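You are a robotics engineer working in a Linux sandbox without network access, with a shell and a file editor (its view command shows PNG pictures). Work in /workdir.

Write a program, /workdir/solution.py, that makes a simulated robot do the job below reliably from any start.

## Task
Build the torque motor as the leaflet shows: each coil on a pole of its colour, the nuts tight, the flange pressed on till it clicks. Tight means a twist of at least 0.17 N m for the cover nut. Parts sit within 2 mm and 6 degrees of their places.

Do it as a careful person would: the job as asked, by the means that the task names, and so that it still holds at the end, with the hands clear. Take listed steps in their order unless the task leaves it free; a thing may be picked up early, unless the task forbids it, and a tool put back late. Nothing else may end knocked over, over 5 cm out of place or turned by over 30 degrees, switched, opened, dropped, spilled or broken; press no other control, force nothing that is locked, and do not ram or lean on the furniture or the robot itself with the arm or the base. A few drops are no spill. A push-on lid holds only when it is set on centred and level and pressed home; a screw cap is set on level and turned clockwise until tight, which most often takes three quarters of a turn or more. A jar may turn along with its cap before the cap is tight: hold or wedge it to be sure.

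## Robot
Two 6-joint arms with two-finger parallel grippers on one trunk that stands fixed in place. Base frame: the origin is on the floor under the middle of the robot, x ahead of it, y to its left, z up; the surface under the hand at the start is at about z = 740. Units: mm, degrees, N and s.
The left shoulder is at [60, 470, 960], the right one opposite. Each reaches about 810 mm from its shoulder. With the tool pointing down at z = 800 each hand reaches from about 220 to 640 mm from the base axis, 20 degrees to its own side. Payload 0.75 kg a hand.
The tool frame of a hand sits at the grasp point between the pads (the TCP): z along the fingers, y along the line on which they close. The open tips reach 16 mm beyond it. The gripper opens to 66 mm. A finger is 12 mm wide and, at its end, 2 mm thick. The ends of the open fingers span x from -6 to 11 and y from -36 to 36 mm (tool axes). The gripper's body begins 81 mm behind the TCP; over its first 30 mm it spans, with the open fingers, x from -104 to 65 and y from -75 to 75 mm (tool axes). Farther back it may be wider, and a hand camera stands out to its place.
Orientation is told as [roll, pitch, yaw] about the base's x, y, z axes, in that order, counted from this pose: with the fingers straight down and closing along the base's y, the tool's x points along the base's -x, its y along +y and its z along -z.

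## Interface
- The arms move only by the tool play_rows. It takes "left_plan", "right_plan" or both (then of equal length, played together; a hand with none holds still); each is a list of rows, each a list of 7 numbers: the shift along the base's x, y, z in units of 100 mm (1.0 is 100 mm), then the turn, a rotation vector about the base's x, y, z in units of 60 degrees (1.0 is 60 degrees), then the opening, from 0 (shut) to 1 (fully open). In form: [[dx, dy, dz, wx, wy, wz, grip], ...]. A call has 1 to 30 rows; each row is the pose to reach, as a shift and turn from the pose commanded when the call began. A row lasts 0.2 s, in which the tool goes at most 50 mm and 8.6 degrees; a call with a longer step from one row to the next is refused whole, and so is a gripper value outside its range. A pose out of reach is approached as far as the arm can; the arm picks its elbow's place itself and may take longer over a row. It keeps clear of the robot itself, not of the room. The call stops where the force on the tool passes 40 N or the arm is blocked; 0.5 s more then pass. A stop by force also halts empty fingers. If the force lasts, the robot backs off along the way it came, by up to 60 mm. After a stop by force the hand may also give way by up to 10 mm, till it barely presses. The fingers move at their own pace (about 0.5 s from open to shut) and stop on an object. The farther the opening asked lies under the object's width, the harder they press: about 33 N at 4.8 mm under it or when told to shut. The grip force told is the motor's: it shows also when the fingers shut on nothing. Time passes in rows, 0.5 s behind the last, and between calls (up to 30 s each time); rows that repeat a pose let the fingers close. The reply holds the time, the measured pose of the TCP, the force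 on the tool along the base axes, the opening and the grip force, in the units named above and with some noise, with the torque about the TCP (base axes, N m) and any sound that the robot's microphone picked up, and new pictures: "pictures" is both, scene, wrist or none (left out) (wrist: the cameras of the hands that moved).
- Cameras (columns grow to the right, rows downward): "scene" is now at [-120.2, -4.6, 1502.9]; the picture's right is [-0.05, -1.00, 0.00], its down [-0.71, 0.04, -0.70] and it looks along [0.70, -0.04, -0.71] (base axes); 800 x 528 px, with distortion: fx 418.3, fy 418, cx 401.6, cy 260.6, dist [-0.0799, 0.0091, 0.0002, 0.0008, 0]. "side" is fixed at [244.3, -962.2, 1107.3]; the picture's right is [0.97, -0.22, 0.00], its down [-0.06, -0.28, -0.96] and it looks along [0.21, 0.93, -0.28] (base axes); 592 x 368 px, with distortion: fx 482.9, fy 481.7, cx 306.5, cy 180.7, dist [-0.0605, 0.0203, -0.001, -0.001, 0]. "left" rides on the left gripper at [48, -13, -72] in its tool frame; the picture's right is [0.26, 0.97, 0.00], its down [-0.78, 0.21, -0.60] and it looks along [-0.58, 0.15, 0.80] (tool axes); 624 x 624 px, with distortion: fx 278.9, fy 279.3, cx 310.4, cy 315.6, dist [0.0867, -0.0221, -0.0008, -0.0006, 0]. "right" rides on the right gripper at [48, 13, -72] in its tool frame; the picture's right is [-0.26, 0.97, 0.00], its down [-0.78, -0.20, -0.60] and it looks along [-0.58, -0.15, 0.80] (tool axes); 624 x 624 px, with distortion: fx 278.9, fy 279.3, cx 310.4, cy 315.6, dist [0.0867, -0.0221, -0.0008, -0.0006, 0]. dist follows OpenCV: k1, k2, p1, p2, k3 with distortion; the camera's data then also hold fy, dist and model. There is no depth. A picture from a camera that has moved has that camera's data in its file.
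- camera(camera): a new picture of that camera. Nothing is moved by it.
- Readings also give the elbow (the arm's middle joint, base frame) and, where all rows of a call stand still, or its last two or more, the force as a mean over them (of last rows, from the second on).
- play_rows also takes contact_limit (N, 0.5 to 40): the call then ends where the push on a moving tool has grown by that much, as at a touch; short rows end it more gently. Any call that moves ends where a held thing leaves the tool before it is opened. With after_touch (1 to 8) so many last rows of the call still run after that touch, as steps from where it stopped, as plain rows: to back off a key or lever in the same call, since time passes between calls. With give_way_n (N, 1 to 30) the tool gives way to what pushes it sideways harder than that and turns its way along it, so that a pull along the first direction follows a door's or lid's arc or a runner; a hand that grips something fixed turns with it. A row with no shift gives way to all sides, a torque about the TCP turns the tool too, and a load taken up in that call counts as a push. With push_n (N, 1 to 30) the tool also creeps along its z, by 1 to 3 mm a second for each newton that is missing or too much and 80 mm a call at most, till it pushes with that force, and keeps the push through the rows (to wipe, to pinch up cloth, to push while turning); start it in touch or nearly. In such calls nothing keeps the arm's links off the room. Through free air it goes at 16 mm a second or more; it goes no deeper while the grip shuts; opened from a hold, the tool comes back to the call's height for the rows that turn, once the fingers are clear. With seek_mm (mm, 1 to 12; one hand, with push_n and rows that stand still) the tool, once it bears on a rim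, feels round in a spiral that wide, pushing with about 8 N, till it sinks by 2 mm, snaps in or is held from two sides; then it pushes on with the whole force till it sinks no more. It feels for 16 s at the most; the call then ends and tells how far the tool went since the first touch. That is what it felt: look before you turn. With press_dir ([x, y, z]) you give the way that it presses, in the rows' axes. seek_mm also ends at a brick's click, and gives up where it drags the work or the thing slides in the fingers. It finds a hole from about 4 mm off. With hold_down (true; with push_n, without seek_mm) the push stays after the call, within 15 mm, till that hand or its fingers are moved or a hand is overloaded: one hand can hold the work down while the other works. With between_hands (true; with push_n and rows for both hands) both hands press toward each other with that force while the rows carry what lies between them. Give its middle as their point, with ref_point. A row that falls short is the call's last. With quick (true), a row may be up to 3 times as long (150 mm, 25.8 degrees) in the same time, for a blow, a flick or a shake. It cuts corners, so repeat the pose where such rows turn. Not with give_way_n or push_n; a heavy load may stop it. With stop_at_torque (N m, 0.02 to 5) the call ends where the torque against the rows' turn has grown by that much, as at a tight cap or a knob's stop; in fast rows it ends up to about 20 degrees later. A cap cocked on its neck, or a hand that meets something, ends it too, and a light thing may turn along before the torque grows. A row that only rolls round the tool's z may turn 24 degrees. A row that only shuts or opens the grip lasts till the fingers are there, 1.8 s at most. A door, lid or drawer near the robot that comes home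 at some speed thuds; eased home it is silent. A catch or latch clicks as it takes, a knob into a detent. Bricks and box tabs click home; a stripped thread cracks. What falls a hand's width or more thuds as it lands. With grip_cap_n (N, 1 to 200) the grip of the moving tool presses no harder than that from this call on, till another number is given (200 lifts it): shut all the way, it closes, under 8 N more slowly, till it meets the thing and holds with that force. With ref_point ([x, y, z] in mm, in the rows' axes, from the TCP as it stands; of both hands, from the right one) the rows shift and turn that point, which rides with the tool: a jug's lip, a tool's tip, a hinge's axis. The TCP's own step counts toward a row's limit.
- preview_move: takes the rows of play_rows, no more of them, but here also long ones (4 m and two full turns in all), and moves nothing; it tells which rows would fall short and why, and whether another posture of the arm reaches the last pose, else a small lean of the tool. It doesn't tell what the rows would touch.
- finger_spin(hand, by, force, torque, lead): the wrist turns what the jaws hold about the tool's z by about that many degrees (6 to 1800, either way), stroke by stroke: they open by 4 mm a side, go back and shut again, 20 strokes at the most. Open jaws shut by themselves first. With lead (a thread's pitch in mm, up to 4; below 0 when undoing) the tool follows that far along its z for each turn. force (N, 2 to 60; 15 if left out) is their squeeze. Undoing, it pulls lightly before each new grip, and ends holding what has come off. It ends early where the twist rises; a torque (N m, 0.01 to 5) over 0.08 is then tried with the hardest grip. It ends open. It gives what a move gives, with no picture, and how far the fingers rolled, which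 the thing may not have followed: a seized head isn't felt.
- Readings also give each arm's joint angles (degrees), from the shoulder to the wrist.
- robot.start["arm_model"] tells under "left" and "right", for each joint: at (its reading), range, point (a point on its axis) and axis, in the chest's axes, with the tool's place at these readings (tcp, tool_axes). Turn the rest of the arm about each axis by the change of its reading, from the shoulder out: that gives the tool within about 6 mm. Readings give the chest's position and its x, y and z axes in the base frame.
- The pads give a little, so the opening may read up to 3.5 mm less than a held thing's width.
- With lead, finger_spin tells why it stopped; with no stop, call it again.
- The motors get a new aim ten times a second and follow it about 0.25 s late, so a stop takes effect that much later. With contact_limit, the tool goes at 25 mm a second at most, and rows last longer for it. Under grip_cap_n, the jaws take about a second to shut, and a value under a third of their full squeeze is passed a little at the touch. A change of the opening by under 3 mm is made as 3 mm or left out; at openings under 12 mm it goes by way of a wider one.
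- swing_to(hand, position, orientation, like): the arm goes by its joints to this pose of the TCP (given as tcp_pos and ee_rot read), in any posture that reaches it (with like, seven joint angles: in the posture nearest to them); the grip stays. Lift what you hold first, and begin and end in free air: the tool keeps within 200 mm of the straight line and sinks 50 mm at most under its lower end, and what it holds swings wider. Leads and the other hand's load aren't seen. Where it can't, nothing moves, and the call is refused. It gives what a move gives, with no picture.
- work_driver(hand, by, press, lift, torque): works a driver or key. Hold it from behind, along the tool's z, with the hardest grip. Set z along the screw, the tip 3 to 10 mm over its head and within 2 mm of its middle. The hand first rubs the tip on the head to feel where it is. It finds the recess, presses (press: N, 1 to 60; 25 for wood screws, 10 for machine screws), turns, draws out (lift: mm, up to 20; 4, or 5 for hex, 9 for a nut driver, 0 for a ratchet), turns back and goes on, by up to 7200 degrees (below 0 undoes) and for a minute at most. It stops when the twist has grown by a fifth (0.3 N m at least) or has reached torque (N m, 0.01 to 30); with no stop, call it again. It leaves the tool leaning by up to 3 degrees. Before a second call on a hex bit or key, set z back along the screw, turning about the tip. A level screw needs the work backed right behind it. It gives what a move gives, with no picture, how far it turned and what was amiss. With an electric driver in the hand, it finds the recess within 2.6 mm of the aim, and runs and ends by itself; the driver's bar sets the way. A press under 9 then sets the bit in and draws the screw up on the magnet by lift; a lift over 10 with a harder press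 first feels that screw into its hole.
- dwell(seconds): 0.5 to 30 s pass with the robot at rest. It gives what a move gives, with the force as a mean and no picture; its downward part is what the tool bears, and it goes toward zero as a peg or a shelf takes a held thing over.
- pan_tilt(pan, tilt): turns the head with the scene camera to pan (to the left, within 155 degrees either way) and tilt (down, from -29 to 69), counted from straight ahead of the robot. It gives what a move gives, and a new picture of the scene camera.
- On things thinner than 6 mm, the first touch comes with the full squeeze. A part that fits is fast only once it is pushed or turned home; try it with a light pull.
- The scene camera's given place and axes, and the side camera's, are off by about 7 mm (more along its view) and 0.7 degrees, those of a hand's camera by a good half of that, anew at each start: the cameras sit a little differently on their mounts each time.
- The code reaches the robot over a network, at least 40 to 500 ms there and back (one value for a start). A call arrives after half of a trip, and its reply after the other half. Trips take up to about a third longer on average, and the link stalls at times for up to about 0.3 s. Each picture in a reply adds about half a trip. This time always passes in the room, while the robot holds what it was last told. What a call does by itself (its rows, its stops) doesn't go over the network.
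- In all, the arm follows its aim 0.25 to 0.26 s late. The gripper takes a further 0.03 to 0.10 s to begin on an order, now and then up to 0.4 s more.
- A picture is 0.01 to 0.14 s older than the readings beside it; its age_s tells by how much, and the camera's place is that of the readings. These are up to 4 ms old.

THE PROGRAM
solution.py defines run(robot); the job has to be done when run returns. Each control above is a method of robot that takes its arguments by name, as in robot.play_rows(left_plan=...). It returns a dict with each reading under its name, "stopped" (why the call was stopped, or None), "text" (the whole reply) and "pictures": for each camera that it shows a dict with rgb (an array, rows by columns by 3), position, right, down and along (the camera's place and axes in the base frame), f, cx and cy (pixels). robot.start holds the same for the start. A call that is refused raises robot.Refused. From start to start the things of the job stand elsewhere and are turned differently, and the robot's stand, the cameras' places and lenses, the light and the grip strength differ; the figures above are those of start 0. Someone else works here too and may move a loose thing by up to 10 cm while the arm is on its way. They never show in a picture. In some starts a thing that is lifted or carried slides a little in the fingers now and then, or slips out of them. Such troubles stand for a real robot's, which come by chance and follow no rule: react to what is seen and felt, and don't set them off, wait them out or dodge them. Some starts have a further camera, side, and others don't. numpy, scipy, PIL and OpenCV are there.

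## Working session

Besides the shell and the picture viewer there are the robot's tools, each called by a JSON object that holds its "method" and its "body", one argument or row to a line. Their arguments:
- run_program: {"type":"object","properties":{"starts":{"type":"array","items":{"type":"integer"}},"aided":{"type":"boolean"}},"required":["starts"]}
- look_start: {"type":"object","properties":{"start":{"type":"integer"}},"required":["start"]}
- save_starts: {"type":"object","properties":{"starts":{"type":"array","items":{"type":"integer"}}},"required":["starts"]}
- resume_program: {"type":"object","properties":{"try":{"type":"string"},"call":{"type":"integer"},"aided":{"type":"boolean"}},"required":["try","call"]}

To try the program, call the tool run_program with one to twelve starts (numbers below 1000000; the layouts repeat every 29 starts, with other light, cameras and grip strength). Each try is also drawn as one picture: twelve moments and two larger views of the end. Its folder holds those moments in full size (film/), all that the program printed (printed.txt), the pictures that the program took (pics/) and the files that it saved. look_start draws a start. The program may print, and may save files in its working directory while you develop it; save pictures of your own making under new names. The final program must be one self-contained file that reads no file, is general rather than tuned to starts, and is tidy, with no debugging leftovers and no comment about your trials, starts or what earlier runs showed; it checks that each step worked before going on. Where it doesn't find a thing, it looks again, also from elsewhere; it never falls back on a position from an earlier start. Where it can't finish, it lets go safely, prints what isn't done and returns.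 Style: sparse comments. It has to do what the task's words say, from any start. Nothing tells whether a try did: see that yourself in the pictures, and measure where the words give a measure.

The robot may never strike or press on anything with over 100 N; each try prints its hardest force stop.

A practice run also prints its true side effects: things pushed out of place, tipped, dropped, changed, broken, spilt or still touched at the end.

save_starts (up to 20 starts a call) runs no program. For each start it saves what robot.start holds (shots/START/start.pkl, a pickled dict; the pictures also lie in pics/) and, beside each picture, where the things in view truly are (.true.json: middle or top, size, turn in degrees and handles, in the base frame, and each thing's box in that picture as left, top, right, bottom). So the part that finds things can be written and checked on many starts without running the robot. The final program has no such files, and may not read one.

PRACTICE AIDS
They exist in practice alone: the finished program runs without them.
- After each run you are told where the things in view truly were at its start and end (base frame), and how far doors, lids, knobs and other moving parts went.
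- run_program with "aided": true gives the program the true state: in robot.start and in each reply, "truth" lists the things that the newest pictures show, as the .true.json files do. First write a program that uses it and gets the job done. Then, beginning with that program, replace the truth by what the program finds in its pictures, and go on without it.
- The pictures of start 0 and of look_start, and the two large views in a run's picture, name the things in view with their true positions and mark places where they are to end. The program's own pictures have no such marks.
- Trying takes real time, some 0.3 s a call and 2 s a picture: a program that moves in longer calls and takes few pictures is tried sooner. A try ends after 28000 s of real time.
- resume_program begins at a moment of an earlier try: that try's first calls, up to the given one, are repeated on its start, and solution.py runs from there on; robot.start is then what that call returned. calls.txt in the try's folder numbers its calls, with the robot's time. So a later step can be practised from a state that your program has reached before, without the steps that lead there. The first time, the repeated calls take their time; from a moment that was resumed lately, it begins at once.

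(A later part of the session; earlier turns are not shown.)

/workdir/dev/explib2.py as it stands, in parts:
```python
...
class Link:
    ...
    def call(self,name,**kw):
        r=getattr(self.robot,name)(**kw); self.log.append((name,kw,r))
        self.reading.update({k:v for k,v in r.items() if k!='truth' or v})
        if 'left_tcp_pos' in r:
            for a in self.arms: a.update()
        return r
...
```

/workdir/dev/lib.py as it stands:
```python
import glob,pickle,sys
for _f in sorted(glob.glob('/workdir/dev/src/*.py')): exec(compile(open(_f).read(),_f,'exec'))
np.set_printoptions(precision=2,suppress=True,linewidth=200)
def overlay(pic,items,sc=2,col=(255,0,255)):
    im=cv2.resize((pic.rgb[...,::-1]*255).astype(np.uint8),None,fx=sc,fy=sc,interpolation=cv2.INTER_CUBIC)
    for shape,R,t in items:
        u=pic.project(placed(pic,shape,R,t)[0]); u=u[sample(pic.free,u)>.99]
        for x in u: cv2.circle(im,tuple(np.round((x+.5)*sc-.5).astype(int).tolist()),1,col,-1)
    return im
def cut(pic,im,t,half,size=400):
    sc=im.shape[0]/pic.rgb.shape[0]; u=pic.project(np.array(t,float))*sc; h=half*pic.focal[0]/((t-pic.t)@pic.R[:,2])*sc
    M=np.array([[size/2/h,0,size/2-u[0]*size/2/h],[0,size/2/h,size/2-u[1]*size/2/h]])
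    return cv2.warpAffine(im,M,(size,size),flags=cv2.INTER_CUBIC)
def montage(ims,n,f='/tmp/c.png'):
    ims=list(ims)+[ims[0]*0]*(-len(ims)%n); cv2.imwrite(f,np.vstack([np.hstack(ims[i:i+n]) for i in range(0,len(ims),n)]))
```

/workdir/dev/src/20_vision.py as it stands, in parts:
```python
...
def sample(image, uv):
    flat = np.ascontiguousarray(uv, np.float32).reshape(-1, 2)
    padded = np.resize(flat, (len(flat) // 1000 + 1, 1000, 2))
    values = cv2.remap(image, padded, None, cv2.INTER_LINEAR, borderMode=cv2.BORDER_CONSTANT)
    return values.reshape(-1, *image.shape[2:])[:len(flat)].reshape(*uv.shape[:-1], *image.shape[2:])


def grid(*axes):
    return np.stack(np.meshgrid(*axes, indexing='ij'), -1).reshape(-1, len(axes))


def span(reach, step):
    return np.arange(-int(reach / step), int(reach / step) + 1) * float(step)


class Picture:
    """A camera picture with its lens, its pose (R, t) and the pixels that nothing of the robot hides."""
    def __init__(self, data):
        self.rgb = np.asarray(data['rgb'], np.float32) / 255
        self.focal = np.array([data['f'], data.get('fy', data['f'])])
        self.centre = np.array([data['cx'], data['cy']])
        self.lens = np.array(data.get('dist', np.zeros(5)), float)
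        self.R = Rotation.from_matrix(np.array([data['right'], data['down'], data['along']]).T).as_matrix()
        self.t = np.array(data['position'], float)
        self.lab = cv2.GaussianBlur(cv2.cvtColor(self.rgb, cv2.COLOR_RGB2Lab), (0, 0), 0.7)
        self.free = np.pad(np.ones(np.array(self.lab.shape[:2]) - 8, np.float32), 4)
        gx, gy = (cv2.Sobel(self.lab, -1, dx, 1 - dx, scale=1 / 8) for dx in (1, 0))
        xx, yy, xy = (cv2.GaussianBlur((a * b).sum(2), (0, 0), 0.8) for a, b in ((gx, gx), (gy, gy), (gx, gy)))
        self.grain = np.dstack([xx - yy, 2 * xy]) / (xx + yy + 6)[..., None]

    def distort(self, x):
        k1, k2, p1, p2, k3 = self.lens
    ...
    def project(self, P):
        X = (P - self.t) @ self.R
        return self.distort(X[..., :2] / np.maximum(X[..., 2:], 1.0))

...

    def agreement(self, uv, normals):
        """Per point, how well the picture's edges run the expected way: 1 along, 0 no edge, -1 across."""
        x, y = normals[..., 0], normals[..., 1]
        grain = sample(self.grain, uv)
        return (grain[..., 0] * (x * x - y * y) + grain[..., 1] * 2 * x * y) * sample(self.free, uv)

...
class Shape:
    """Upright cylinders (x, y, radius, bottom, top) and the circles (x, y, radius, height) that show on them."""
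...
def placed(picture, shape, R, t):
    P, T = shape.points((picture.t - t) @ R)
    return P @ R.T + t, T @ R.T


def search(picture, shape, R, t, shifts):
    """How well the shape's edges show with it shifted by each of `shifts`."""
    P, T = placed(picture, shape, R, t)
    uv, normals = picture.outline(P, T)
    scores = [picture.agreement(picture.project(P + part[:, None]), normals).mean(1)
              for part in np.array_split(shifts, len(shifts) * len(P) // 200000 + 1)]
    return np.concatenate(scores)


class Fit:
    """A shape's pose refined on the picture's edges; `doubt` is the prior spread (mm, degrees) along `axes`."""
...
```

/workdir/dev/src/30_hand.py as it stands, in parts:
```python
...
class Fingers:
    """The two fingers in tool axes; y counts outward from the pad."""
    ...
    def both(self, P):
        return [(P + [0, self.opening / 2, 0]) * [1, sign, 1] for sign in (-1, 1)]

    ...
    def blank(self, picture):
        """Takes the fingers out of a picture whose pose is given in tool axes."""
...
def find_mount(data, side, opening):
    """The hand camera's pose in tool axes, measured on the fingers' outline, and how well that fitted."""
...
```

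```bash
cd /workdir; cat > dev/src/10_arm.py <<'E'
"""Builds the torque motor: coils, bearing, rotor, cover, nuts and flange, in the leaflet's order."""
import itertools

import cv2
import numpy as np
from scipy.optimize import least_squares
from scipy.spatial.transform import Rotation

rad, deg, norm = np.radians, np.degrees, np.linalg.norm
EYE = np.eye(3)
UP = EYE[2]
FLAT = np.array([1.0, 1.0, 0.0])
DOWN = np.diag([-1.0, 1.0, -1.0])
TABLE = 740.0


class Trouble(Exception):
    """A step did not work out."""


def turn(v):
    return cv2.Rodrigues(np.array(v, float))[0]


def rotvec(R):
    v = np.array([R[2, 1] - R[1, 2], R[0, 2] - R[2, 0], R[1, 0] - R[0, 1]]) / 2
    cosine = (np.trace(R) - 1) / 2
    if cosine < -0.9:
        return Rotation.from_matrix(R).as_rotvec()
    return v * np.arctan2(norm(v), cosine) / (norm(v) + 1e-15)


def wrap(a, period=2 * np.pi):
    return (a + period / 2) % period - period / 2


def bearing_of(v):
    return np.arctan2(v[1], v[0])


def polar(r, a, z=0.0):
    return np.array([r * np.cos(a), r * np.sin(a), z])


def attitude(heading, lean=0.0):
    """Tool axes with the hand camera facing `heading` and the fingers leaning that way."""
    return turn(UP * heading) @ turn([0, -lean, 0]) @ DOWN


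def heading_of(R):
    return bearing_of(np.cross(R[:, 1], UP))


def righting(axis):
    """The smallest turn that makes `axis` vertical."""
    v = np.cross(axis, UP)
    return turn(v / (norm(v) + 1e-12) * np.arctan2(norm(v), axis[2]))


def slant(axis):
    return deg(np.arccos(np.clip(axis[2], -1, 1)))


def between(a, b, share):
    return a[0] + (b[0] - a[0]) * share, turn(rotvec(b[1] @ a[1].T) * share) @ a[1]


# ---------------------------------------------------------------- arms

JOINTS = [0, 1, 3, 4, 5, 6]
FRICTION = rad([0.11, 1.0, 0.3, 0.08, 0.12, 0.15])
SCATTER = rad([0.08, 0.16, 0.25, 0.12, 0.2, 0.16])
SUBSETS = [list(s) for n in range(1, 7) for s in itertools.combinations(range(6), n)]
FULL_OPEN = 66.0


class Arm:
    """One arm, steered joint by joint so that friction, sag and encoder offsets are made up for."""

    def __init__(self, link, side):
        self.link, self.side = link, side
        model = link.reading['arm_model'][side]
        chest = np.array(link.reading['chest position'])
        self.zero = rad(np.array(model['at'])[JOINTS])
        self.limits = rad(np.array(model['range'])[JOINTS])
        self.points = np.array(model['point'])[JOINTS] + chest
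        self.axes = np.array(model['axis'])[JOINTS]
        self.axes /= norm(self.axes, axis=1)[:, None]
        self.home = (np.array(model['tcp']) + chest, Rotation.from_matrix(np.array(model['tool_axes']).T).as_matrix())
        self.shoulder = self.points[1]
        self.offsets = np.zeros(6)
        self.sag = np.zeros(6)
        self.grip = 1.0
        self.aim = None
        self.update()

    def forward(self, q):
        R, t, axes, points = EYE, np.zeros(3), np.empty((6, 3)), np.empty((6, 3))
        for i, (a, p, angle) in enumerate(zip(self.axes, self.points, q - self.zero)):
            axes[i], points[i] = R @ a, R @ p + t
            R = R @ turn(a * angle)
            t = points[i] - R @ p
        P = R @ self.home[0] + t
        return P, R @ self.home[1], np.vstack([np.cross(axes, P - points).T, axes.T])

    def true(self, q):
        return self.forward(q + self.offsets)

    def inverse(self, P, R, q=None):
        """Joint readings at which the tool is truly at (P, R), or None."""
        if q is None:
            waist = self.outward(P - 200 * R[:, 2])
            q = np.array([waist, 0.4, 1.4, 0, 1.2, wrap(waist - heading_of(R))])
        weights = np.array([1, 1, 1, 1e4, 1e4, 1e4])
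        for n in range(30):
            p, r, J = self.true(q)
            e = np.r_[P - p, rotvec(R @ r.T)]
            if norm(e[:3]) < 0.02 and norm(e[3:]) < (1e-4 if n < 15 else 0.03):
                inside = (q > self.limits[:, 0] + rad([3, 3, 14, 3, 3, 3])) & (q < self.limits[:, 1] - rad(3))
                return q if inside.all() else None
            d = np.linalg.solve(J.T @ (J * weights[:, None]) + 30 * np.eye(6), J.T @ (e * weights))
            q = q + d / max(1.0, np.abs(d).max() / 0.4)
        return None

    def update(self):
        r, side = self.link.reading, self.side
        told = rad(np.array(r[side + '_joint angles'])[JOINTS])
        P, R, J = self.forward(told)
        seen = Rotation.from_euler('xyz', r[side + '_ee_rot'], degrees=True).as_matrix() @ DOWN
        e = np.r_[(r[side + '_tcp_pos'] - P) / 100, rotvec(seen @ R.T), np.zeros(6)]
        self.q = told + np.linalg.lstsq(np.vstack([J[:3] / 100, J[3:], np.eye(6)]), e, rcond=None)[0]
        self.P, self.R, self.J = self.true(self.q)
        self.opening = r[side + '_opening']

    def outward(self, P):
        return bearing_of(P[:2] - self.shoulder[:2])

    def stretch(self, P, R):
        return norm(P - 200 * R[:, 2] - self.shoulder)

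    def droop(self, q):
        lever = -self.forward(q)[2][2]
        return self.sag + rad([0, 0.0031, 0.001, 0, 0, 0]) * lever

    def resync(self):
        """Gives an absolute aim, as the aim is not known after a stop or a built-in skill."""
        q = self.q - self.droop(self.q)
        P, R, _ = self.forward(q)
        angles = Rotation.from_matrix(R @ DOWN).as_euler('xyz', degrees=True)
        self.link.call('swing_to', hand=self.side, position=P.tolist(), orientation=angles.tolist(),
                       like=np.insert(deg(q), 2, 0.0).tolist())
        self.aim = P, R

    def play(self, aims, opening=None, pictures='none', **options):
        """Plays poses as rows. Returns why it stopped early, or None."""
        if self.aim is None:
            self.resync()
        if opening is not None:
            self.grip = float(np.clip(opening / FULL_OPEN, 0, 1))
        steps, last = [], self.aim
        for aim in aims:
            aim = aim or last
            n = int(max(norm(aim[0] - last[0]) / 44, deg(norm(rotvec(aim[1] @ last[1].T))) / 7.6)) + 1
            steps += [between(last, aim, (k + 1) / n) for k in range(n)]
            last = aim
        for i in range(0, len(steps), 30):
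            (P0, R0), part = self.aim, steps[i:i + 30]
            rows = [[*np.round(np.r_[(P - P0) / 100, deg(rotvec(R @ R0.T)) / 60], 7).tolist(), self.grip] for P, R in part]
            stopped = self.link.call('play_rows', **{self.side + '_plan': rows}, pictures=pictures, **options)['stopped']
            self.aim = None if stopped or 'push_n' in options else part[-1]
            if stopped:
                return stopped
        return None

    def follow(self, path, learn=True, lead=None, **options):
        """Runs through joint targets, each joint aimed ahead by its friction."""
        start, last, way, aims = self.q, self.q, np.zeros(6), []
        for q in path:
            way = np.where(np.abs(q - last) > rad(0.02), np.sign(q - last), 0) if lead is None else lead
            aims.append(self.forward(q - self.droop(q) + way * FRICTION)[:2])
            last = q
        stopped = self.play(aims, **options)
        if learn and not stopped and np.abs(self.q - last).max() < rad(3):
            miss = np.clip(self.q - last, -rad(0.6), rad(0.6))
            self.sag += miss * np.where((way == 0) | (np.abs(self.q - start) < rad(0.04)), 0.08, 0.15)
        return stopped

    def line(self, waypoints, speed):
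        """Joint targets along straight lines through true poses, `speed` mm a row."""
        path, q, last = [], self.q, (self.P, self.R)
        for pose in waypoints:
            n = int(max(norm(pose[0] - last[0]) / speed, deg(norm(rotvec(pose[1] @ last[1].T))) / 7)) + 1
            for k in range(n):
                q = self.inverse(*between(last, pose, (k + 1) / n), q)
                if q is None:
                    raise Trouble(f'the {self.side} arm cannot reach {np.round(pose[0])}')
                path.append(q)
            last = pose
        return path

    def go(self, *waypoints, speed=25.0, **options):
        path = self.line(waypoints, speed)
        before = path[-2] if len(path) > 1 else self.q
        if norm(self.true(path[-1])[0] - self.true(before)[0]) > 12:
            path.insert(-1, 0.75 * path[-1] + 0.25 * before)
        return self.follow(path, **options)

    def travel(self, P, R, floor, **options):
        """Goes up to the height `floor`, over to (P, R) joint by joint, and down."""
        path = self.line([(np.r_[self.P[:2], floor], self.R)], 25) if self.P[2] < floor - 8 else []
        first, end = path[-1] if path else self.q, self.inverse(P, R)
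        above = self.inverse(np.r_[P[:2], max(P[2], floor)], R, end)
        if end is None or above is None:
            raise Trouble(f'the {self.side} arm cannot reach {np.round(P)}')
        n = int(max(np.abs(above - first).max() / rad(7), norm(self.true(above)[0] - self.true(first)[0]) / 36)) + 1
        for q in np.linspace(first, above, n + 1)[1:]:
            p, r, _ = self.true(q)
            raised = self.inverse(np.r_[p[:2], floor], r, q) if p[2] < floor - 8 else q
            path.append(q if raised is None else raised)
        if P[2] < floor:
            path += list(np.linspace(above, end, int((floor - P[2]) / 18) + 2)[1:])
        before = path[-2] if len(path) > 1 else self.q
        path.insert(-1, 0.75 * path[-1] + 0.25 * before)
        return self.follow(path, **options)

    def settle(self, P, R, tip=(0, 0, 0), side=0.5, height=1.5, tilt=0.8, spin=3.0, tries=14):
        """Nudges as few joints as needed until the tool point `tip` is where it is in the pose (P, R)."""
        weights = 1 / np.array([side, side, height, rad(tilt), rad(tilt), rad(spin)])
        for attempt in range(tries + 1):
            lever = self.R @ tip
            e = weights * np.r_[P + R @ tip - self.P - lever, rotvec(R @ self.R.T)]
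            if max(norm(e[:2]), abs(e[2]), norm(e[3:5]), abs(e[5])) < max(1, 2 * attempt / tries):
                return True
            if attempt == tries:
                return False
            J = np.vstack([self.J[:3] + np.cross(self.J[3:].T, lever).T, self.J[3:]]) * weights[:, None]
            options = []
            for s in SUBSETS:
                d = np.linalg.solve(J[:, s].T @ J[:, s] + 200 * np.eye(len(s)), J[:, s].T @ e)
                risk = np.minimum((J[:, s] ** 2).sum(0) * SCATTER[s] ** 2, 2.0).sum()
                options.append((norm(e - J[:, s] @ d) ** 2 + 0.15 * risk, s, d))
            _, s, d = min(options, key=lambda o: o[0])
            step = np.zeros(6)
            step[s] = d
            if self.follow([self.q + step], lead=np.sign(step)):
                return False
E
cat > dev/src/25_parts.py <<'E'


# ---------------------------------------------------------------- the parts

def rings(*sizes, at=(0, 0)):
    return [(at[0], at[1], *size) for size in sizes]


POLES = [polar(46, k * np.pi / 3) for k in range(6)]
STUDS = [polar(70, np.pi / 2 + k * 2 * np.pi / 3) for k in range(3)]
CENTRE = np.zeros(3)


class Kind:
    """A kind of part: how it looks, the body it takes up, and where and how wide it is gripped."""

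    def __init__(self, name, shape, body, width, grip, peg, seat):
        self.name, self.shape, self.body, self.width, self.grip = name, shape, body, width, grip
        self.peg, self.seat = peg, seat
        self.radius, self.height = max(b[0] for b in body), max(b[2] for b in body)


COIL_SHAPE = Shape(rings((14.6, 2, 22)), rings((15, 23.5), (8.15, 23.2), (15, 1.2)), 1.5)
COILS = [Kind(colour + ' coil', COIL_SHAPE, [(15, 0, 24)], 30, 15, 41, 16) for colour in ('red', 'yellow', 'blue')]
BEARING = Kind('ball bearing', Shape((), rings((16, 9.1), (13.35, 10), (9.15, 10), (6.5, 8.85)), 1.5), [(16, 0, 10)],
               32, 7, 65.5, 44)
ROTOR = Kind('magnet rotor', Shape((), rings((58, 7.65), (55.4, 7.7), (31.3, 7.7), (20, 35.7), (11, 42.5)), 2.5,
                                   rings((21, 8, 35), (12, 35, 42))), [(58, 0, 8), (21, 8, 36), (12, 36, 43)], 42, 22, 65.5, 44)
COVER = Kind('motor cover', Shape(rings((27.9, 6, 19)), rings((82, 5.3), (27.9, 5.9), (27.9, 19.5), (21.8, 19.5))),
             [(82, 0, 6), (28, 6, 20)], 56, 14, 73, 56)
NUT = Kind('cover nut', Shape(rings((12.5, 8.2, 18.2), (7.5, 0, 8.2)), rings((12.5, 18.25), (3.2, 18.3), (12.5, 8.2), (7.5, 0)),
                              1.5), [(7.5, 0, 8), (12.5, 8, 19)], 25, 13, 73, 62)
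FLANGE = Kind('output flange', Shape(rings((27, 0, 14.1)), rings((27, 14.1), (27, 6.7), (27, 0.5)), 2), [(27, 0, 15)],
              54, 9, 87, 80)
COVER_HOLES = Shape((), [(*stud[:2], 3.45, 4.9) for stud in STUDS], 1.2, rings((28, 6, 20)))


def stator_body():
    body = rings((82, 0, 16), (9, 16, 44), (6, 44, 65.5))
    for pole in POLES:
        body += rings((8, 16, 41), at=pole)
    for stud in STUDS:
        body += rings((5.5, 16, 56), (3, 56, 73), at=stud)
    return body


def stator_shape(masks=()):
    solids = rings((9, 16, 43.7), (6, 43.7, 64.9))
    circles = rings((81.8, 15.95), (81.8, 2), (9, 43.7), (6, 64.9))
    for pole in POLES:
        solids += rings((7.95, 16, 40.5), at=pole)
        circles += rings((19.55, 16), (7.95, 40.5), at=pole)
    for stud in STUDS:
        solids += rings((5.4, 16, 55.5), (3, 55.5, 72), at=stud)
        circles += rings((5.4, 55.5), (2, 73.1), at=stud)
    return Shape(solids, circles, 3, rings((81.8, 0, 16)) + list(masks))


STATOR_FACE = Shape((), rings((81.8, 16)) + [(*pole[:2], 19.55, 16) for pole in POLES], 5)
E
python - <<'E'
s=open('/workdir/dev/src/30_hand.py').read()
s+='''

GRIP_POINT = np.array([2.0, 0.0, 11.0])


class Hand(Arm):
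    """An arm with its camera."""

    def __init__(self, link, side):
        super().__init__(link, side)
        *self.mount, self.mount_support = find_mount(link.reading['pictures'][side], side, self.opening)
        self.held = None

    def look(self):
        self.play([None], pictures='wrist')
        picture = Picture(self.link.reading['pictures'][self.side])
        picture.R, picture.t = self.mount
        Fingers(self.opening).blank(picture)
        picture.hand, picture.q = self, self.q
        return self.aimed(picture)

    def aimed(self, picture):
        P, R, _ = self.true(picture.q)
        picture.R, picture.t = R @ self.mount[0], P + R @ self.mount[1]
        return picture

    def squeeze(self, opening, **options):
        return self.play([None], opening, **options)

    def points_of(self, opening):
        """Points on the fingers and on the gripper's body, in tool axes."""
        fingers = Fingers(opening)
        corners = fingers.WEDGE
        edges = [np.linspace(corners[a], corners[b], 12) for a, b in ((0, 5), (1, 4), (2, 6), (3, 7))]
        faces = [(edges[a] + edges[b]) / 2 for a, b in ((0, 1), (2, 3))]
        body = [(x, y, -81) for x in (-30, 0, 30) for y in np.linspace(-75, 75, 9)]
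        body += [(x, y, -81) for x in (-104, -70, 48, 65) for y in (-22, 0, 22)]
        return np.vstack(fingers.both(np.vstack(edges + faces)) + [body])

    def postures(self, place, headings, leans):
        """Reachable poses that put `place(R)`, with a cost that favours an upright tool and an easy arm."""
        for lean in leans:
            for heading in headings:
                R = attitude(heading, lean)
                P = place(R)
                stretch = self.stretch(P, R)
                if 230 < stretch < 592:
                    yield abs(deg(lean)) / 5 + max(0, stretch - 570) / 8, P, R


def clearance(P, solids):
    """The least distance from points to upright cylinders."""
    x, y, r, z0, z1 = np.reshape(solids, (-1, 5)).T
    out, over = np.hypot(P[:, :1] - x, P[:, 1:2] - y) - r, P[:, 2:] - z1
    return (np.hypot(np.maximum(out, 0), np.maximum(over, 0)) + np.minimum(np.maximum(out, over), 0)).min(initial=99)
'''
open('/workdir/dev/src/30_hand.py','w').write(s)
E
python - <<'E'
import pickle
st,log,notes=pickle.load(open('/workdir/runs/010_start0/log.pkl','rb'))
print([k for k in log[notes[0][0]][2]])
E
```

```text
['stopped', 'text', 'taken', 'truth', 'pictures']
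```

```bash
cd /workdir; python - <<'E'
s=open('/workdir/dev/src/20_vision.py').read()
s=s.replace('''        self.grain = np.dstack([xx - yy, 2 * xy]) / (xx + yy + 6)[..., None]
''','''        self.grain = np.dstack([xx - yy, 2 * xy]) / (xx + yy + 6)[..., None]
        self.blurred = {0: self.grain}
''')
s=s.replace('''    def agreement(self, uv, normals):
        """Per point, how well the picture's edges run the expected way: 1 along, 0 no edge, -1 across."""
        x, y = normals[..., 0], normals[..., 1]
        grain = sample(self.grain, uv)
''','''    def agreement(self, uv, normals, blur=0):
        """Per point, how well the picture's edges run the expected way: 1 along, 0 no edge, -1 across."""
        if blur not in self.blurred:
            self.blurred[blur] = cv2.GaussianBlur(self.grain, (0, 0), blur)
        x, y = normals[..., 0], normals[..., 1]
        grain = sample(self.blurred[blur], uv)
''')
s=s.replace("def search(picture, shape, R, t, shifts):","def search(picture, shape, R, t, shifts, blur=0):").replace("part[:, None]), normals).mean(1)","part[:, None]), normals, blur).mean(1)")
open('/workdir/dev/src/20_vision.py','w').write(s)
E
cat > dev/src/40_motor.py <<'E'


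# ---------------------------------------------------------------- the motor and the arms' calibration

def on_table(xy):
    return np.array([xy[0], xy[1], TABLE])


def find_stator(picture, near, reach, shape):
    """The best fit of the stator within `reach` of a place, at any turn."""
    shifts, guesses = grid(span(reach, 3), span(reach, 3), [-9, 0, 9]), []
    for yaw in rad(np.arange(0, 60, 6)):
        scores = search(picture, STATOR_FACE, turn(UP * yaw), on_table(near), shifts, blur=2.5)
        guesses.append((scores.max(), yaw, on_table(near) + shifts[scores.argmax()]))
    fits = []
    for _, yaw, t in sorted(guesses, key=lambda g: -g[0])[:3]:
        face = Fit(picture, STATOR_FACE, turn(UP * yaw), t, [6, 6, 6, 3, 3, 4], reaches=(8, 6, 4, 3))
        fits += [Fit(picture, shape, face.R @ turn(UP * k * np.pi / 3), face.t, [3, 3, 3, 2, 2, 2], reaches=(6, 4, 3, 2, 2))
                 for k in (0, 1)]
    return max(fits, key=lambda fit: fit.support * fit.count)


class Calibration:
    """Finds each arm's encoder offsets, and the stator's place, from what the hand cameras saw."""

    def __init__(self, hands):
        self.hands, self.sightings, self.places = hands, [], []

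    def add(self, picture, fit, of_stator):
        spread = np.linalg.inv(fit.information + 1e-6 * np.eye(6)) * 4 + np.diag(np.r_[[0.7] * 3, rad([0.15] * 3)] ** 2)
        rows = list(range(6)) if of_stator else [2, 3, 4]
        weights = np.linalg.cholesky(np.linalg.inv(spread[np.ix_(rows, rows)])).T @ np.eye(6)[rows]
        P, R, _ = picture.hand.true(picture.q)
        self.sightings.append((picture.hand, picture.q, R.T @ fit.R, (fit.t - P) @ R, weights,
                               len(self.places) - 1 if of_stator else None))

    def solve(self):
        for _ in range(3):
            x = np.concatenate([hand.offsets for hand in self.hands] + self.places)
            prior = np.r_[np.full(12, 1 / rad(1.6)), np.zeros(len(x) - 12)]
            A, b = [np.diag(prior + 1e-4)], [-prior * x]
            for hand, q, R_seen, t_seen, weights, index in self.sightings:
                P, R, J = hand.true(q)
                place = np.zeros(3) if index is None else self.places[index]
                tilt = righting((R @ R_seen)[:, 2]).T if index is None else R @ R_seen @ turn(-UP * place[2])
                miss = weights @ np.r_[P + R @ t_seen - on_table(place), rotvec(tilt)]
                D, first = np.zeros((6, len(x))), 6 * self.hands.index(hand)
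                D[:, first:first + 6] = np.vstack([J[:3] + np.cross(J[3:].T, R @ t_seen).T, J[3:]])
                if index is not None:
                    D[[0, 1, 5], 12 + 3 * index + np.arange(3)] = -1
                trust = 1 / np.sqrt(1 + miss @ miss / 30)
                A.append(trust * weights @ D)
                b.append(-trust * miss)
            x = x + np.linalg.lstsq(np.vstack(A), np.concatenate(b), rcond=None)[0]
            for k, hand in enumerate(self.hands):
                hand.offsets = x[6 * k:6 * k + 6]
            self.places = list(x[12:].reshape(-1, 3))
        for hand in self.hands:
            hand.update()


class Motor:
    """The stator, where it stands, and the parts that sit on it."""

    def __init__(self, calibration):
        self.calibration, self.fitted = calibration, []

    @property
    def t(self):
        return on_table(self.calibration.places[-1])

    @property
    def R(self):
        return turn(UP * self.calibration.places[-1][2])

    def bodies(self):
        return [(*seat[:2], r, kind.seat + z0, kind.seat + z1) for kind, seat in self.fitted for r, z0, z1 in kind.body]

    def solids(self):
        return [(*(self.t + self.R @ [x, y, 0])[:2], r, TABLE + z0, TABLE + z1) for x, y, r, z0, z1 in stator_body() + self.bodies()]

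    def shape(self, masks=()):
        opaque = [b for b in self.bodies() if b[2] < 80]
        return stator_shape([(x, y, r + 0.8, z0, z1) for x, y, r, z0, z1 in opaque] + list(masks))
E
sed -i '/^from scipy.optimize import least_squares/d' dev/src/10_arm.py
cat > dev/src/50_work.py <<'E'


# ---------------------------------------------------------------- the work

class Link:
    """The robot with its newest readings."""

    def __init__(self, robot):
        self.robot, self.reading, self.arms = robot, dict(robot.start), []

    def call(self, name, **arguments):
        try:
            reply = getattr(self.robot, name)(**arguments)
        except self.robot.Refused as refusal:
            raise Trouble(f'{name} was refused: {refusal}')
        self.reading.update(reply)
        for arm in self.arms:
            arm.update()
        return reply


LEANS = rad([0, 8, 16, 22, 28, 34, 40, 46])


def cover_holes(picture, R, t):
    """The cover's pose turned about its axis so that its holes match the picture."""
    yaws = rad(np.arange(0, 120, 0.75))
    scores = [search(picture, COVER_HOLES, R @ turn(UP * yaw), t, np.zeros((1, 3)))[0] for yaw in yaws]
    return R @ turn(UP * yaws[np.argmax(scores)]), max(scores)


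class Work:
    def __init__(self, robot):
        self.link = Link(robot)
        self.hands = self.link.arms = [Hand(self.link, side) for side in ('left', 'right')]
        self.calibration = Calibration(self.hands)
        self.motor = Motor(self.calibration)
        self.loose = []
        self.busy = None
        self.floor = TABLE + 135

    def park(self, hand):
        hand.travel(hand.shoulder * FLAT + [250, 0, 940], attitude(0), self.floor + 20)

    def use(self, hand):
        if self.busy not in (None, hand):
            self.park(self.busy)
        self.busy = hand

    def viewpoint(self, hand, target, distance, swing=0.0, least=0.0):
        heading = hand.outward(target) + swing
        for _, P, R in hand.postures(lambda R: target - R @ [-20, 0, distance], [heading], LEANS[LEANS >= least]):
            if P[2] > TABLE + 110 and hand.inverse(P, R) is not None:
                return P, R
        return None

    def study_stator(self, hand, near):
        self.use(hand)
        for distance, swing, least in ((170, 0, 0), (130, 0.9, 0), (130, -0.9, 0), (130, 0, 0.45), (200, 0.4, 0.2)):
            view = self.viewpoint(hand, on_table(near) + 30 * UP, distance, swing, least)
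            if view is None:
                continue
            hand.travel(*view, self.floor)
            picture = hand.look()
            fit = find_stator(picture, near, 36, self.motor.shape())
            if fit.support < 0.5:
                continue
            if not self.calibration.places:
                self.calibration.places.append(np.r_[fit.t[:2], bearing_of(fit.R[:, 0])])
            thirds = np.round(wrap(bearing_of(self.motor.R[:, 0]) - bearing_of(fit.R[:, 0])) / rad(120))
            fit.R = fit.R @ turn(UP * thirds * rad(120))
            self.calibration.add(picture, fit, True)
            self.calibration.solve()
            near = self.motor.t

    def obstacles(self, but=None):
        parts = [(*xy, r, TABLE + z0, TABLE + z1) for kind, xy in self.loose if xy is not but for r, z0, z1 in kind.body]
        return self.motor.solids() + parts

    def best_posture(self, hand, point, opening, solids, leans, headings=None):
        """The cheapest clear pose with the grip point at `point`, as (cost, P, R), or None."""
        if headings is None:
            headings = hand.outward(point) + rad(np.arange(-120, 121, 10))
        points, options = hand.points_of(opening), []
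        solids = [s for s in solids if np.hypot(*(point[:2] - s[:2])) < 170 + s[2]]
        for cost, P, R in hand.postures(lambda R: point - R @ GRIP_POINT, headings, leans):
            room = clearance(points @ R.T + P, solids)
            if room > 0.5:
                options.append((cost + 25 / min(room, 10) + abs(wrap(heading_of(R) - hand.outward(P))), P, R))
        for cost, P, R in sorted(options, key=lambda o: o[0])[:12]:
            q = hand.inverse(P, R)
            if q is not None and q[4] > rad(12):
                return cost, P, R
        return None

    def locate(self, picture, kind, near, reach):
        shifts = grid(span(reach, 1), span(reach, 1), [-3, 0, 3])
        scores = search(picture, kind.shape, EYE, on_table(near), shifts)
        return Fit(picture, kind.shape, EYE, on_table(near) + shifts[scores.argmax()], [2, 2, 3, 0.6, 0.6, 0.01])

    def pick(self, hand, kind, near, R):
        opening = min(kind.width + 12, FULL_OPEN)
        over = lambda t, z: t + UP * z - R @ GRIP_POINT
        hand.travel(over(on_table(near), kind.height + 35), R, self.floor, opening=FULL_OPEN)
        picture = hand.look()
        fit = self.locate(picture, kind, near, 14)
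        if fit.support < 0.4:
            raise Trouble(f'the {kind.name} is not there')
        part_R = cover_holes(picture, fit.R, fit.t)[0] if kind is COVER else EYE
        hand.go((over(fit.t, kind.height + 12), R), opening=opening)
        hand.settle(over(fit.t, kind.height + 12), R, GRIP_POINT, side=1.5, height=4, tilt=1.5, tries=6)
        hand.go((over(fit.t, kind.grip + 1), R), speed=8)
        hand.settle(over(fit.t, kind.grip), R, GRIP_POINT, side=1.0, height=1.2, tilt=1.0, tries=8)
        hand.squeeze(0)
        t = (fit.t - hand.P) @ hand.R
        hand.held = hand.R.T @ part_R, t - [0, t[1], 0]
        hand.go((hand.P + 25 * UP, R), speed=8)
        self.calibration.add(picture, fit, False)
        self.calibration.solve()

    def in_hand(self, hand, kind, picture):
        R, t = hand.R @ hand.held[0], hand.P + hand.R @ hand.held[1]
        shifts = grid(span(4, 1), [0], span(4, 1)) @ hand.R.T
        t = t + shifts[search(picture, kind.shape, R, t, shifts).argmax()]
        fit = Fit(picture, kind.shape, R, t, [1.5, 0.7, 1.5, 1.5, 3, 0.01], axes=hand.R, pivot=UP * kind.grip)
        hand.held = hand.R.T @ fit.R, (fit.t - hand.P) @ hand.R
        return fit

    def sight_motor(self, picture, masks=()):
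        shifts = grid(span(4, 1), span(4, 1), span(3, 1.5))
        shape = self.motor.shape(masks)
        t = self.motor.t + shifts[search(picture, shape, self.motor.R, self.motor.t, shifts).argmax()]
        return Fit(picture, shape, self.motor.R, t, [1.5, 1.5, 1.5, 0.4, 0.4, 0.4], reaches=(3, 2, 2), pivot=UP * 40)

    def holding_pose(self, hand, point, R):
        """The pose near the attitude R in which the held part stands upright with its foot at `point`."""
        R = righting(R @ hand.held[0][:, 2]) @ R
        return point - R @ hand.held[1], R

    def insert(self, hand, kind, seat, R):
        hand.travel(*self.holding_pose(hand, self.motor.t + self.motor.R @ seat + UP * (kind.peg + 8), R), self.floor)
        picture = hand.look()
        part = self.in_hand(hand, kind, picture)
        x, y, z = (part.t - self.motor.t) @ self.motor.R
        motor = self.sight_motor(picture, [(x, y, r + 1, z + z0, z + z1) for r, z0, z1 in kind.body if r < 80])
        at = lambda height: motor.t + motor.R @ (seat + UP * height)
        if kind is COVER:
            R = hand.R
            R = turn(UP * wrap(bearing_of(motor.R[:, 0]) - bearing_of((R @ hand.held[0])[:, 0]), rad(120))) @ R
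        foot = lambda: (hand.P + hand.R @ hand.held[1] - at(0)) @ motor.R
        hand.settle(*self.holding_pose(hand, at(kind.peg + 2.5), R), hand.held[1], spin=0.6 if kind is COVER else 3)
        trace('over', foot())
        hand.go(self.holding_pose(hand, at(kind.peg - 5), R), speed=4, learn=False)
        trace('in', foot())
        if foot()[2] > kind.peg - 3:
            hand.go(self.holding_pose(hand, at(kind.peg - 10), R), speed=2, learn=False)
            trace('in2', foot())
        if foot()[2] > kind.peg - 3:
            hand.go(self.holding_pose(hand, at(kind.peg + 8), R), speed=8, learn=False)
            return False
        hand.go(self.holding_pose(hand, at(kind.seat - 4), R), speed=4, learn=False)
        trace('home', foot())
        return True

    def release(self, hand, kind):
        hand.follow([hand.q], learn=False)
        hand.squeeze(kind.width + 5)
        hand.held = None
        hand.go((hand.P + UP * 30, hand.R), speed=10)
E
cat > dev/debug.py <<'E'


# ======== development only
import pickle, time, traceback
np.set_printoptions(precision=2,suppress=True,linewidth=200)
LOG=[]; NOTES=[]; OUT=open('out.txt','w'); LINK=[None]
def trace(*a):
    l=LINK[0]; print(f"[{len(LOG)} {l.reading['time_s']:.0f}s]",*a,file=OUT,flush=True)
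_call=Link.call
def _logged(self,name,**kw):
    LINK[0]=self; r=_call(self,name,**kw); 
    LOG.append((name,kw,r,[(a.q.copy(),a.offsets.copy(),a.sag.copy()) for a in self.arms]))
    if r.get('stopped'): trace('STOPPED',r['stopped'][:160])
    extra={k:v for k,v in r.items() if k not in self.robot.start and k not in('truth','taken') and 'mean force' not in k}
    if extra: trace('REPLY',extra)
    return r
Link.call=_logged
_fit=Fit.__init__
def _fitted(self,picture,shape,R,t,*a,**k):
    _fit(self,picture,shape,R,t,*a,**k); self.picture=picture; self.shape=shape
Fit.__init__=_fitted
def show(fit,tag):
    p=fit.picture; P=placed(p,fit.shape,fit.R,fit.t)[0]; u=p.project(P); u=u[sample(p.free,u)>.99]
    NOTES.append((len(LOG)-1,tag,getattr(p,'index',None),u.astype(np.float32),fit.R,fit.t,p.R,p.t,fit.support))
def truth(name,near):
    tr=[t for t in LINK[0].reading.get('truth') or [] if t['name']==name]
    if not tr: return None
    t=min(tr,key=lambda t:norm(np.array(t['centre'][:2])-near[:2])); return t['centre'],t['yaw'],t['tilt']
def wrapfit(owner,name,tag):
    f=getattr(owner,name) if owner else globals()[name]
    def g(*a,**k):
        fit=f(*a,**k)
        if fit is not None:
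            kind=[x for x in a if isinstance(x,Kind)]; nm=kind[0].name if kind else 'motor stator'
            show(fit,tag+' '+nm); trace(f'  {tag} {nm} t',fit.t,'tilt',deg(rotvec(righting(fit.R[:,2]).T))[:2],f'yaw {deg(bearing_of(fit.R[:,0])):.1f} sup {fit.support:.2f}/{fit.count}',truth(nm,fit.t) or '')
        return fit
    setattr(owner,name,g) if owner else globals().__setitem__(name,g)
wrapfit(None,'find_stator','find'); wrapfit(Work,'locate','locate'); wrapfit(Work,'in_hand','held'); wrapfit(Work,'sight_motor','sight')
_look=Hand.look
def _looked(self,*a,**k):
    p=_look(self,*a,**k); p.index=(len(LOG)-1,self.side); return p
Hand.look=_looked
_settle=Arm.settle
def _settled(self,P,R,tip=(0,0,0),**k):
    n=len(LOG); ok=_settle(self,P,R,tip,**k); trace('  settle',ok,len(LOG)-n,self.P+self.R@tip-P-R@tip,deg(rotvec(self.R@R.T))); return ok
Arm.settle=_settled
def dump(robot):
    for e in LOG:
        for p in e[2].get('pictures',{}).values(): p['rgb']=cv2.imencode('.png',p['rgb'])[1]
    pickle.dump((robot.start,LOG,NOTES),open('log.pkl','wb'))
_run=globals().get('run')
def run(robot):
    t0=time.time()
    try: (globals().get('experiment') or _run)(robot)
    except Exception: traceback.print_exc(file=OUT); traceback.print_exc(limit=-2)
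    finally: trace('real time',time.time()-t0,'cpu',time.process_time()); dump(robot)
E
cat > dev/build.sh <<'E'
#!/bin/sh
# build.sh final | dev [experiment.py]
cd /workdir
if [ "$1" = final ]; then cat dev/src/*.py > solution.py; else cat dev/src/*.py dev/debug.py $2 > solution.py; fi
python -c "import ast;ast.parse(open('/workdir/solution.py').read())"
E
chmod +x dev/build.sh
cat > /tmp/exp.py <<'E'
def experiment(robot):
    w=Work(robot); LINK[0]=w.link; L,R=w.hands; KINDS={k.name:k for k in COILS+[BEARING,ROTOR,COVER,NUT,FLANGE]}
    for h in w.hands: w.park(h)
    tr=w.link.call('camera',camera='scene')['truth']; st=[t for t in tr if t['name']=='motor stator'][0]
    w.loose=[(KINDS[t['name']],np.array(t['centre'][:2])) for t in tr if t['name'] in KINDS]
    for h in (R,L): w.study_stator(h,np.array(st['centre'][:2])+[8,-10]); trace(h.side,'offsets',deg(h.offsets),w.calibration.places[-1])
    k0=int(np.round((rad(st['yaw'])-w.calibration.places[-1][2])/rad(60)))
    jobs=[(COILS[c],POLES[(k0+c+3*j)%6]) for c in range(3) for j in range(2)]+[(BEARING,CENTRE),(ROTOR,CENTRE),(COVER,CENTRE)]+[(NUT,s) for s in STUDS]
    for kind,seat in jobs:
        opts=[]
        for h in w.hands:
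            for i,(k,xy) in enumerate(w.loose):
                if k is not kind: continue
                for lean in LEANS:
                    a=w.best_posture(h,on_table(xy)+UP*kind.grip,min(66,kind.width+12),w.obstacles(xy),[lean])
                    b=a and w.best_posture(h,w.motor.t+w.motor.R@seat+UP*(kind.seat+kind.grip),kind.width+5,w.motor.solids(),[lean])
                    if b: opts.append((a[0]+b[0],h,i,a,b,lean)); break
        if not opts: trace('skip',kind.name); continue
        _,h,i,a,b,lean=min(opts,key=lambda o:o[0]); xy=w.loose.pop(i)[1]; trace('=====',kind.name,h.side,'lean',deg(lean),xy)
        w.use(h); w.pick(h,kind,xy,a[2]); trace('gripped',h.opening,h.held[1])
        Rb=b[2]
        if kind is COVER: Rb=turn(UP*wrap(w.calibration.places[-1][2]-bearing_of((Rb@h.held[0])[:,0]),rad(120)))@Rb
        for attempt in range(3):
            ok=w.insert(h,kind,seat,Rb)
            if ok: break
        h.look(); trace('before release',truth(kind.name,h.P),h.held[1])
        if kind is NUT: return
        w.release(h,kind); h.look(); trace('RESULT',ok,truth(kind.name,h.P),w.motor.t+w.motor.R@seat); w.motor.fitted.append((kind,seat))
E
dev/build.sh dev /tmp/exp.py
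cat >> dev/lib.py <<'E'
def load(run):
    st,log,notes=pickle.load(open(glob.glob(f'/workdir/runs/{run}*/log.pkl')[0],'rb'))
    return st,log,notes
def pic_of(log,i,side):
    d=dict(log[i][2]['pictures'][side]); d['rgb']=cv2.imdecode(d['rgb'],1); return d
def notes_montage(run,sel,n=4,size=380,half=None,f='/tmp/c.png'):
    st,log,notes=load(run); ims=[]
    for i,tag,idx,u,R,t,pR,pt,sup in notes:
        if not sel(i,tag): continue
        im=cv2.resize(pic_of(log,*idx)['rgb'][...,::-1],None,fx=3,fy=3,interpolation=cv2.INTER_CUBIC)
        c=(u.min(0)+u.max(0))/2*3 if len(u) else np.array([936,700]); h=(half or max(np.ptp(u,axis=0).max()*.62,40) if len(u) else 300)*3
        M=np.array([[size/2/h,0,size/2-c[0]*size/2/h],[0,size/2/h,size/2-c[1]*size/2/h]]); im=cv2.warpAffine(cv2.GaussianBlur(im,(0,0),max(h/size*.8,.1)),M,(size,size))
        for x in ((u+.5)*3-.5)@M[:,:2].T+M[:,2]: cv2.circle(im,tuple(np.round(x*16).astype(int).tolist()),12,(255,0,255),-1,cv2.LINE_AA,4)
        cv2.putText(im,f'{i} {tag} {sup:.2f}',(3,14),0,.5,(255,255,255),1); ims.append(im)
    montage(ims,n,f)
E
```

```text
(no output)
```

{"method": "run_program", "body": {
  "starts": [19],
  "aided": true
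}}

```text
start 19: the program ran to its end; ended at 336 s after 235 calls; force stops 0; side effects: motor nut is still touched; picture: runs/013_start19/film.png
truly, at the start (base frame, mm): motor stator middle [474.0, -159.0, 776.0], turned 97.0 degrees; red coil middle [577.0, 33.0, 752.0], turned -144.0 degrees; yellow coil middle [427.0, 30.0, 752.0], turned -31.0 degrees; blue coil middle [330.0, 215.0, 752.0], turned 22.0 degrees; red coil middle [591.0, -27.0, 752.0], turned -149.0 degrees; yellow coil middle [605.0, -171.0, 752.0], turned -61.0 degrees; blue coil middle [416.0, 147.0, 752.0], turned -81.0 degrees; ball bearing middle [617.0, 175.0, 745.0], turned -80.0 degrees; magnet rotor middle [362.0, -406.0, 761.0], turned -176.0 degrees; motor cover middle [537.0, -362.0, 750.0], turned -100.0 degrees; output flange middle [493.0, 201.0, 747.0], turned -129.0 degrees; cover nut middle [353.0, 7.0, 749.0], turned 15.0 degrees; cover nut middle [362.0, 65.0, 749.0], turned -58.0 degrees; cover nut middle [500.0, 6.0, 749.0], turned 0.0 degrees
truly, at the end (base frame, mm): motor stator middle [474.0, -159.0, 776.0], turned 97.0 degrees; red coil middle [480.0, -205.0, 768.0], turned -135.0 degrees; yellow coil middle [431.0, -141.0, 768.0], turned -41.0 degrees; blue coil middle [330.0, 215.0, 752.0], turned 22.0 degrees; red coil middle [468.0, -114.0, 768.0], turned 177.0 degrees; yellow coil middle [516.0, -177.0, 768.0], turned -15.0 degrees; blue coil middle [437.0, -187.0, 768.0], turned -73.0 degrees; ball bearing middle [617.0, 175.0, 745.0], turned -80.0 degrees; magnet rotor middle [473.0, -159.0, 803.0], turned -150.0 degrees; motor cover middle [474.0, -159.0, 806.0], turned -23.0 degrees; output flange middle [493.0, 201.0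, 747.0], turned -129.0 degrees; cover nut middle [404.0, -168.0, 816.0], turned -1.0 degrees; cover nut middle [362.0, 65.0, 749.0], turned -58.0 degrees; cover nut middle [500.0, 6.0, 749.0], turned 0.0 degrees; leaflet middle [751.0, -176.0, 873.0], turned -88.0 degrees; small impeller middle [535.0, 740.0, 770.0], turned -90.0 degrees
```

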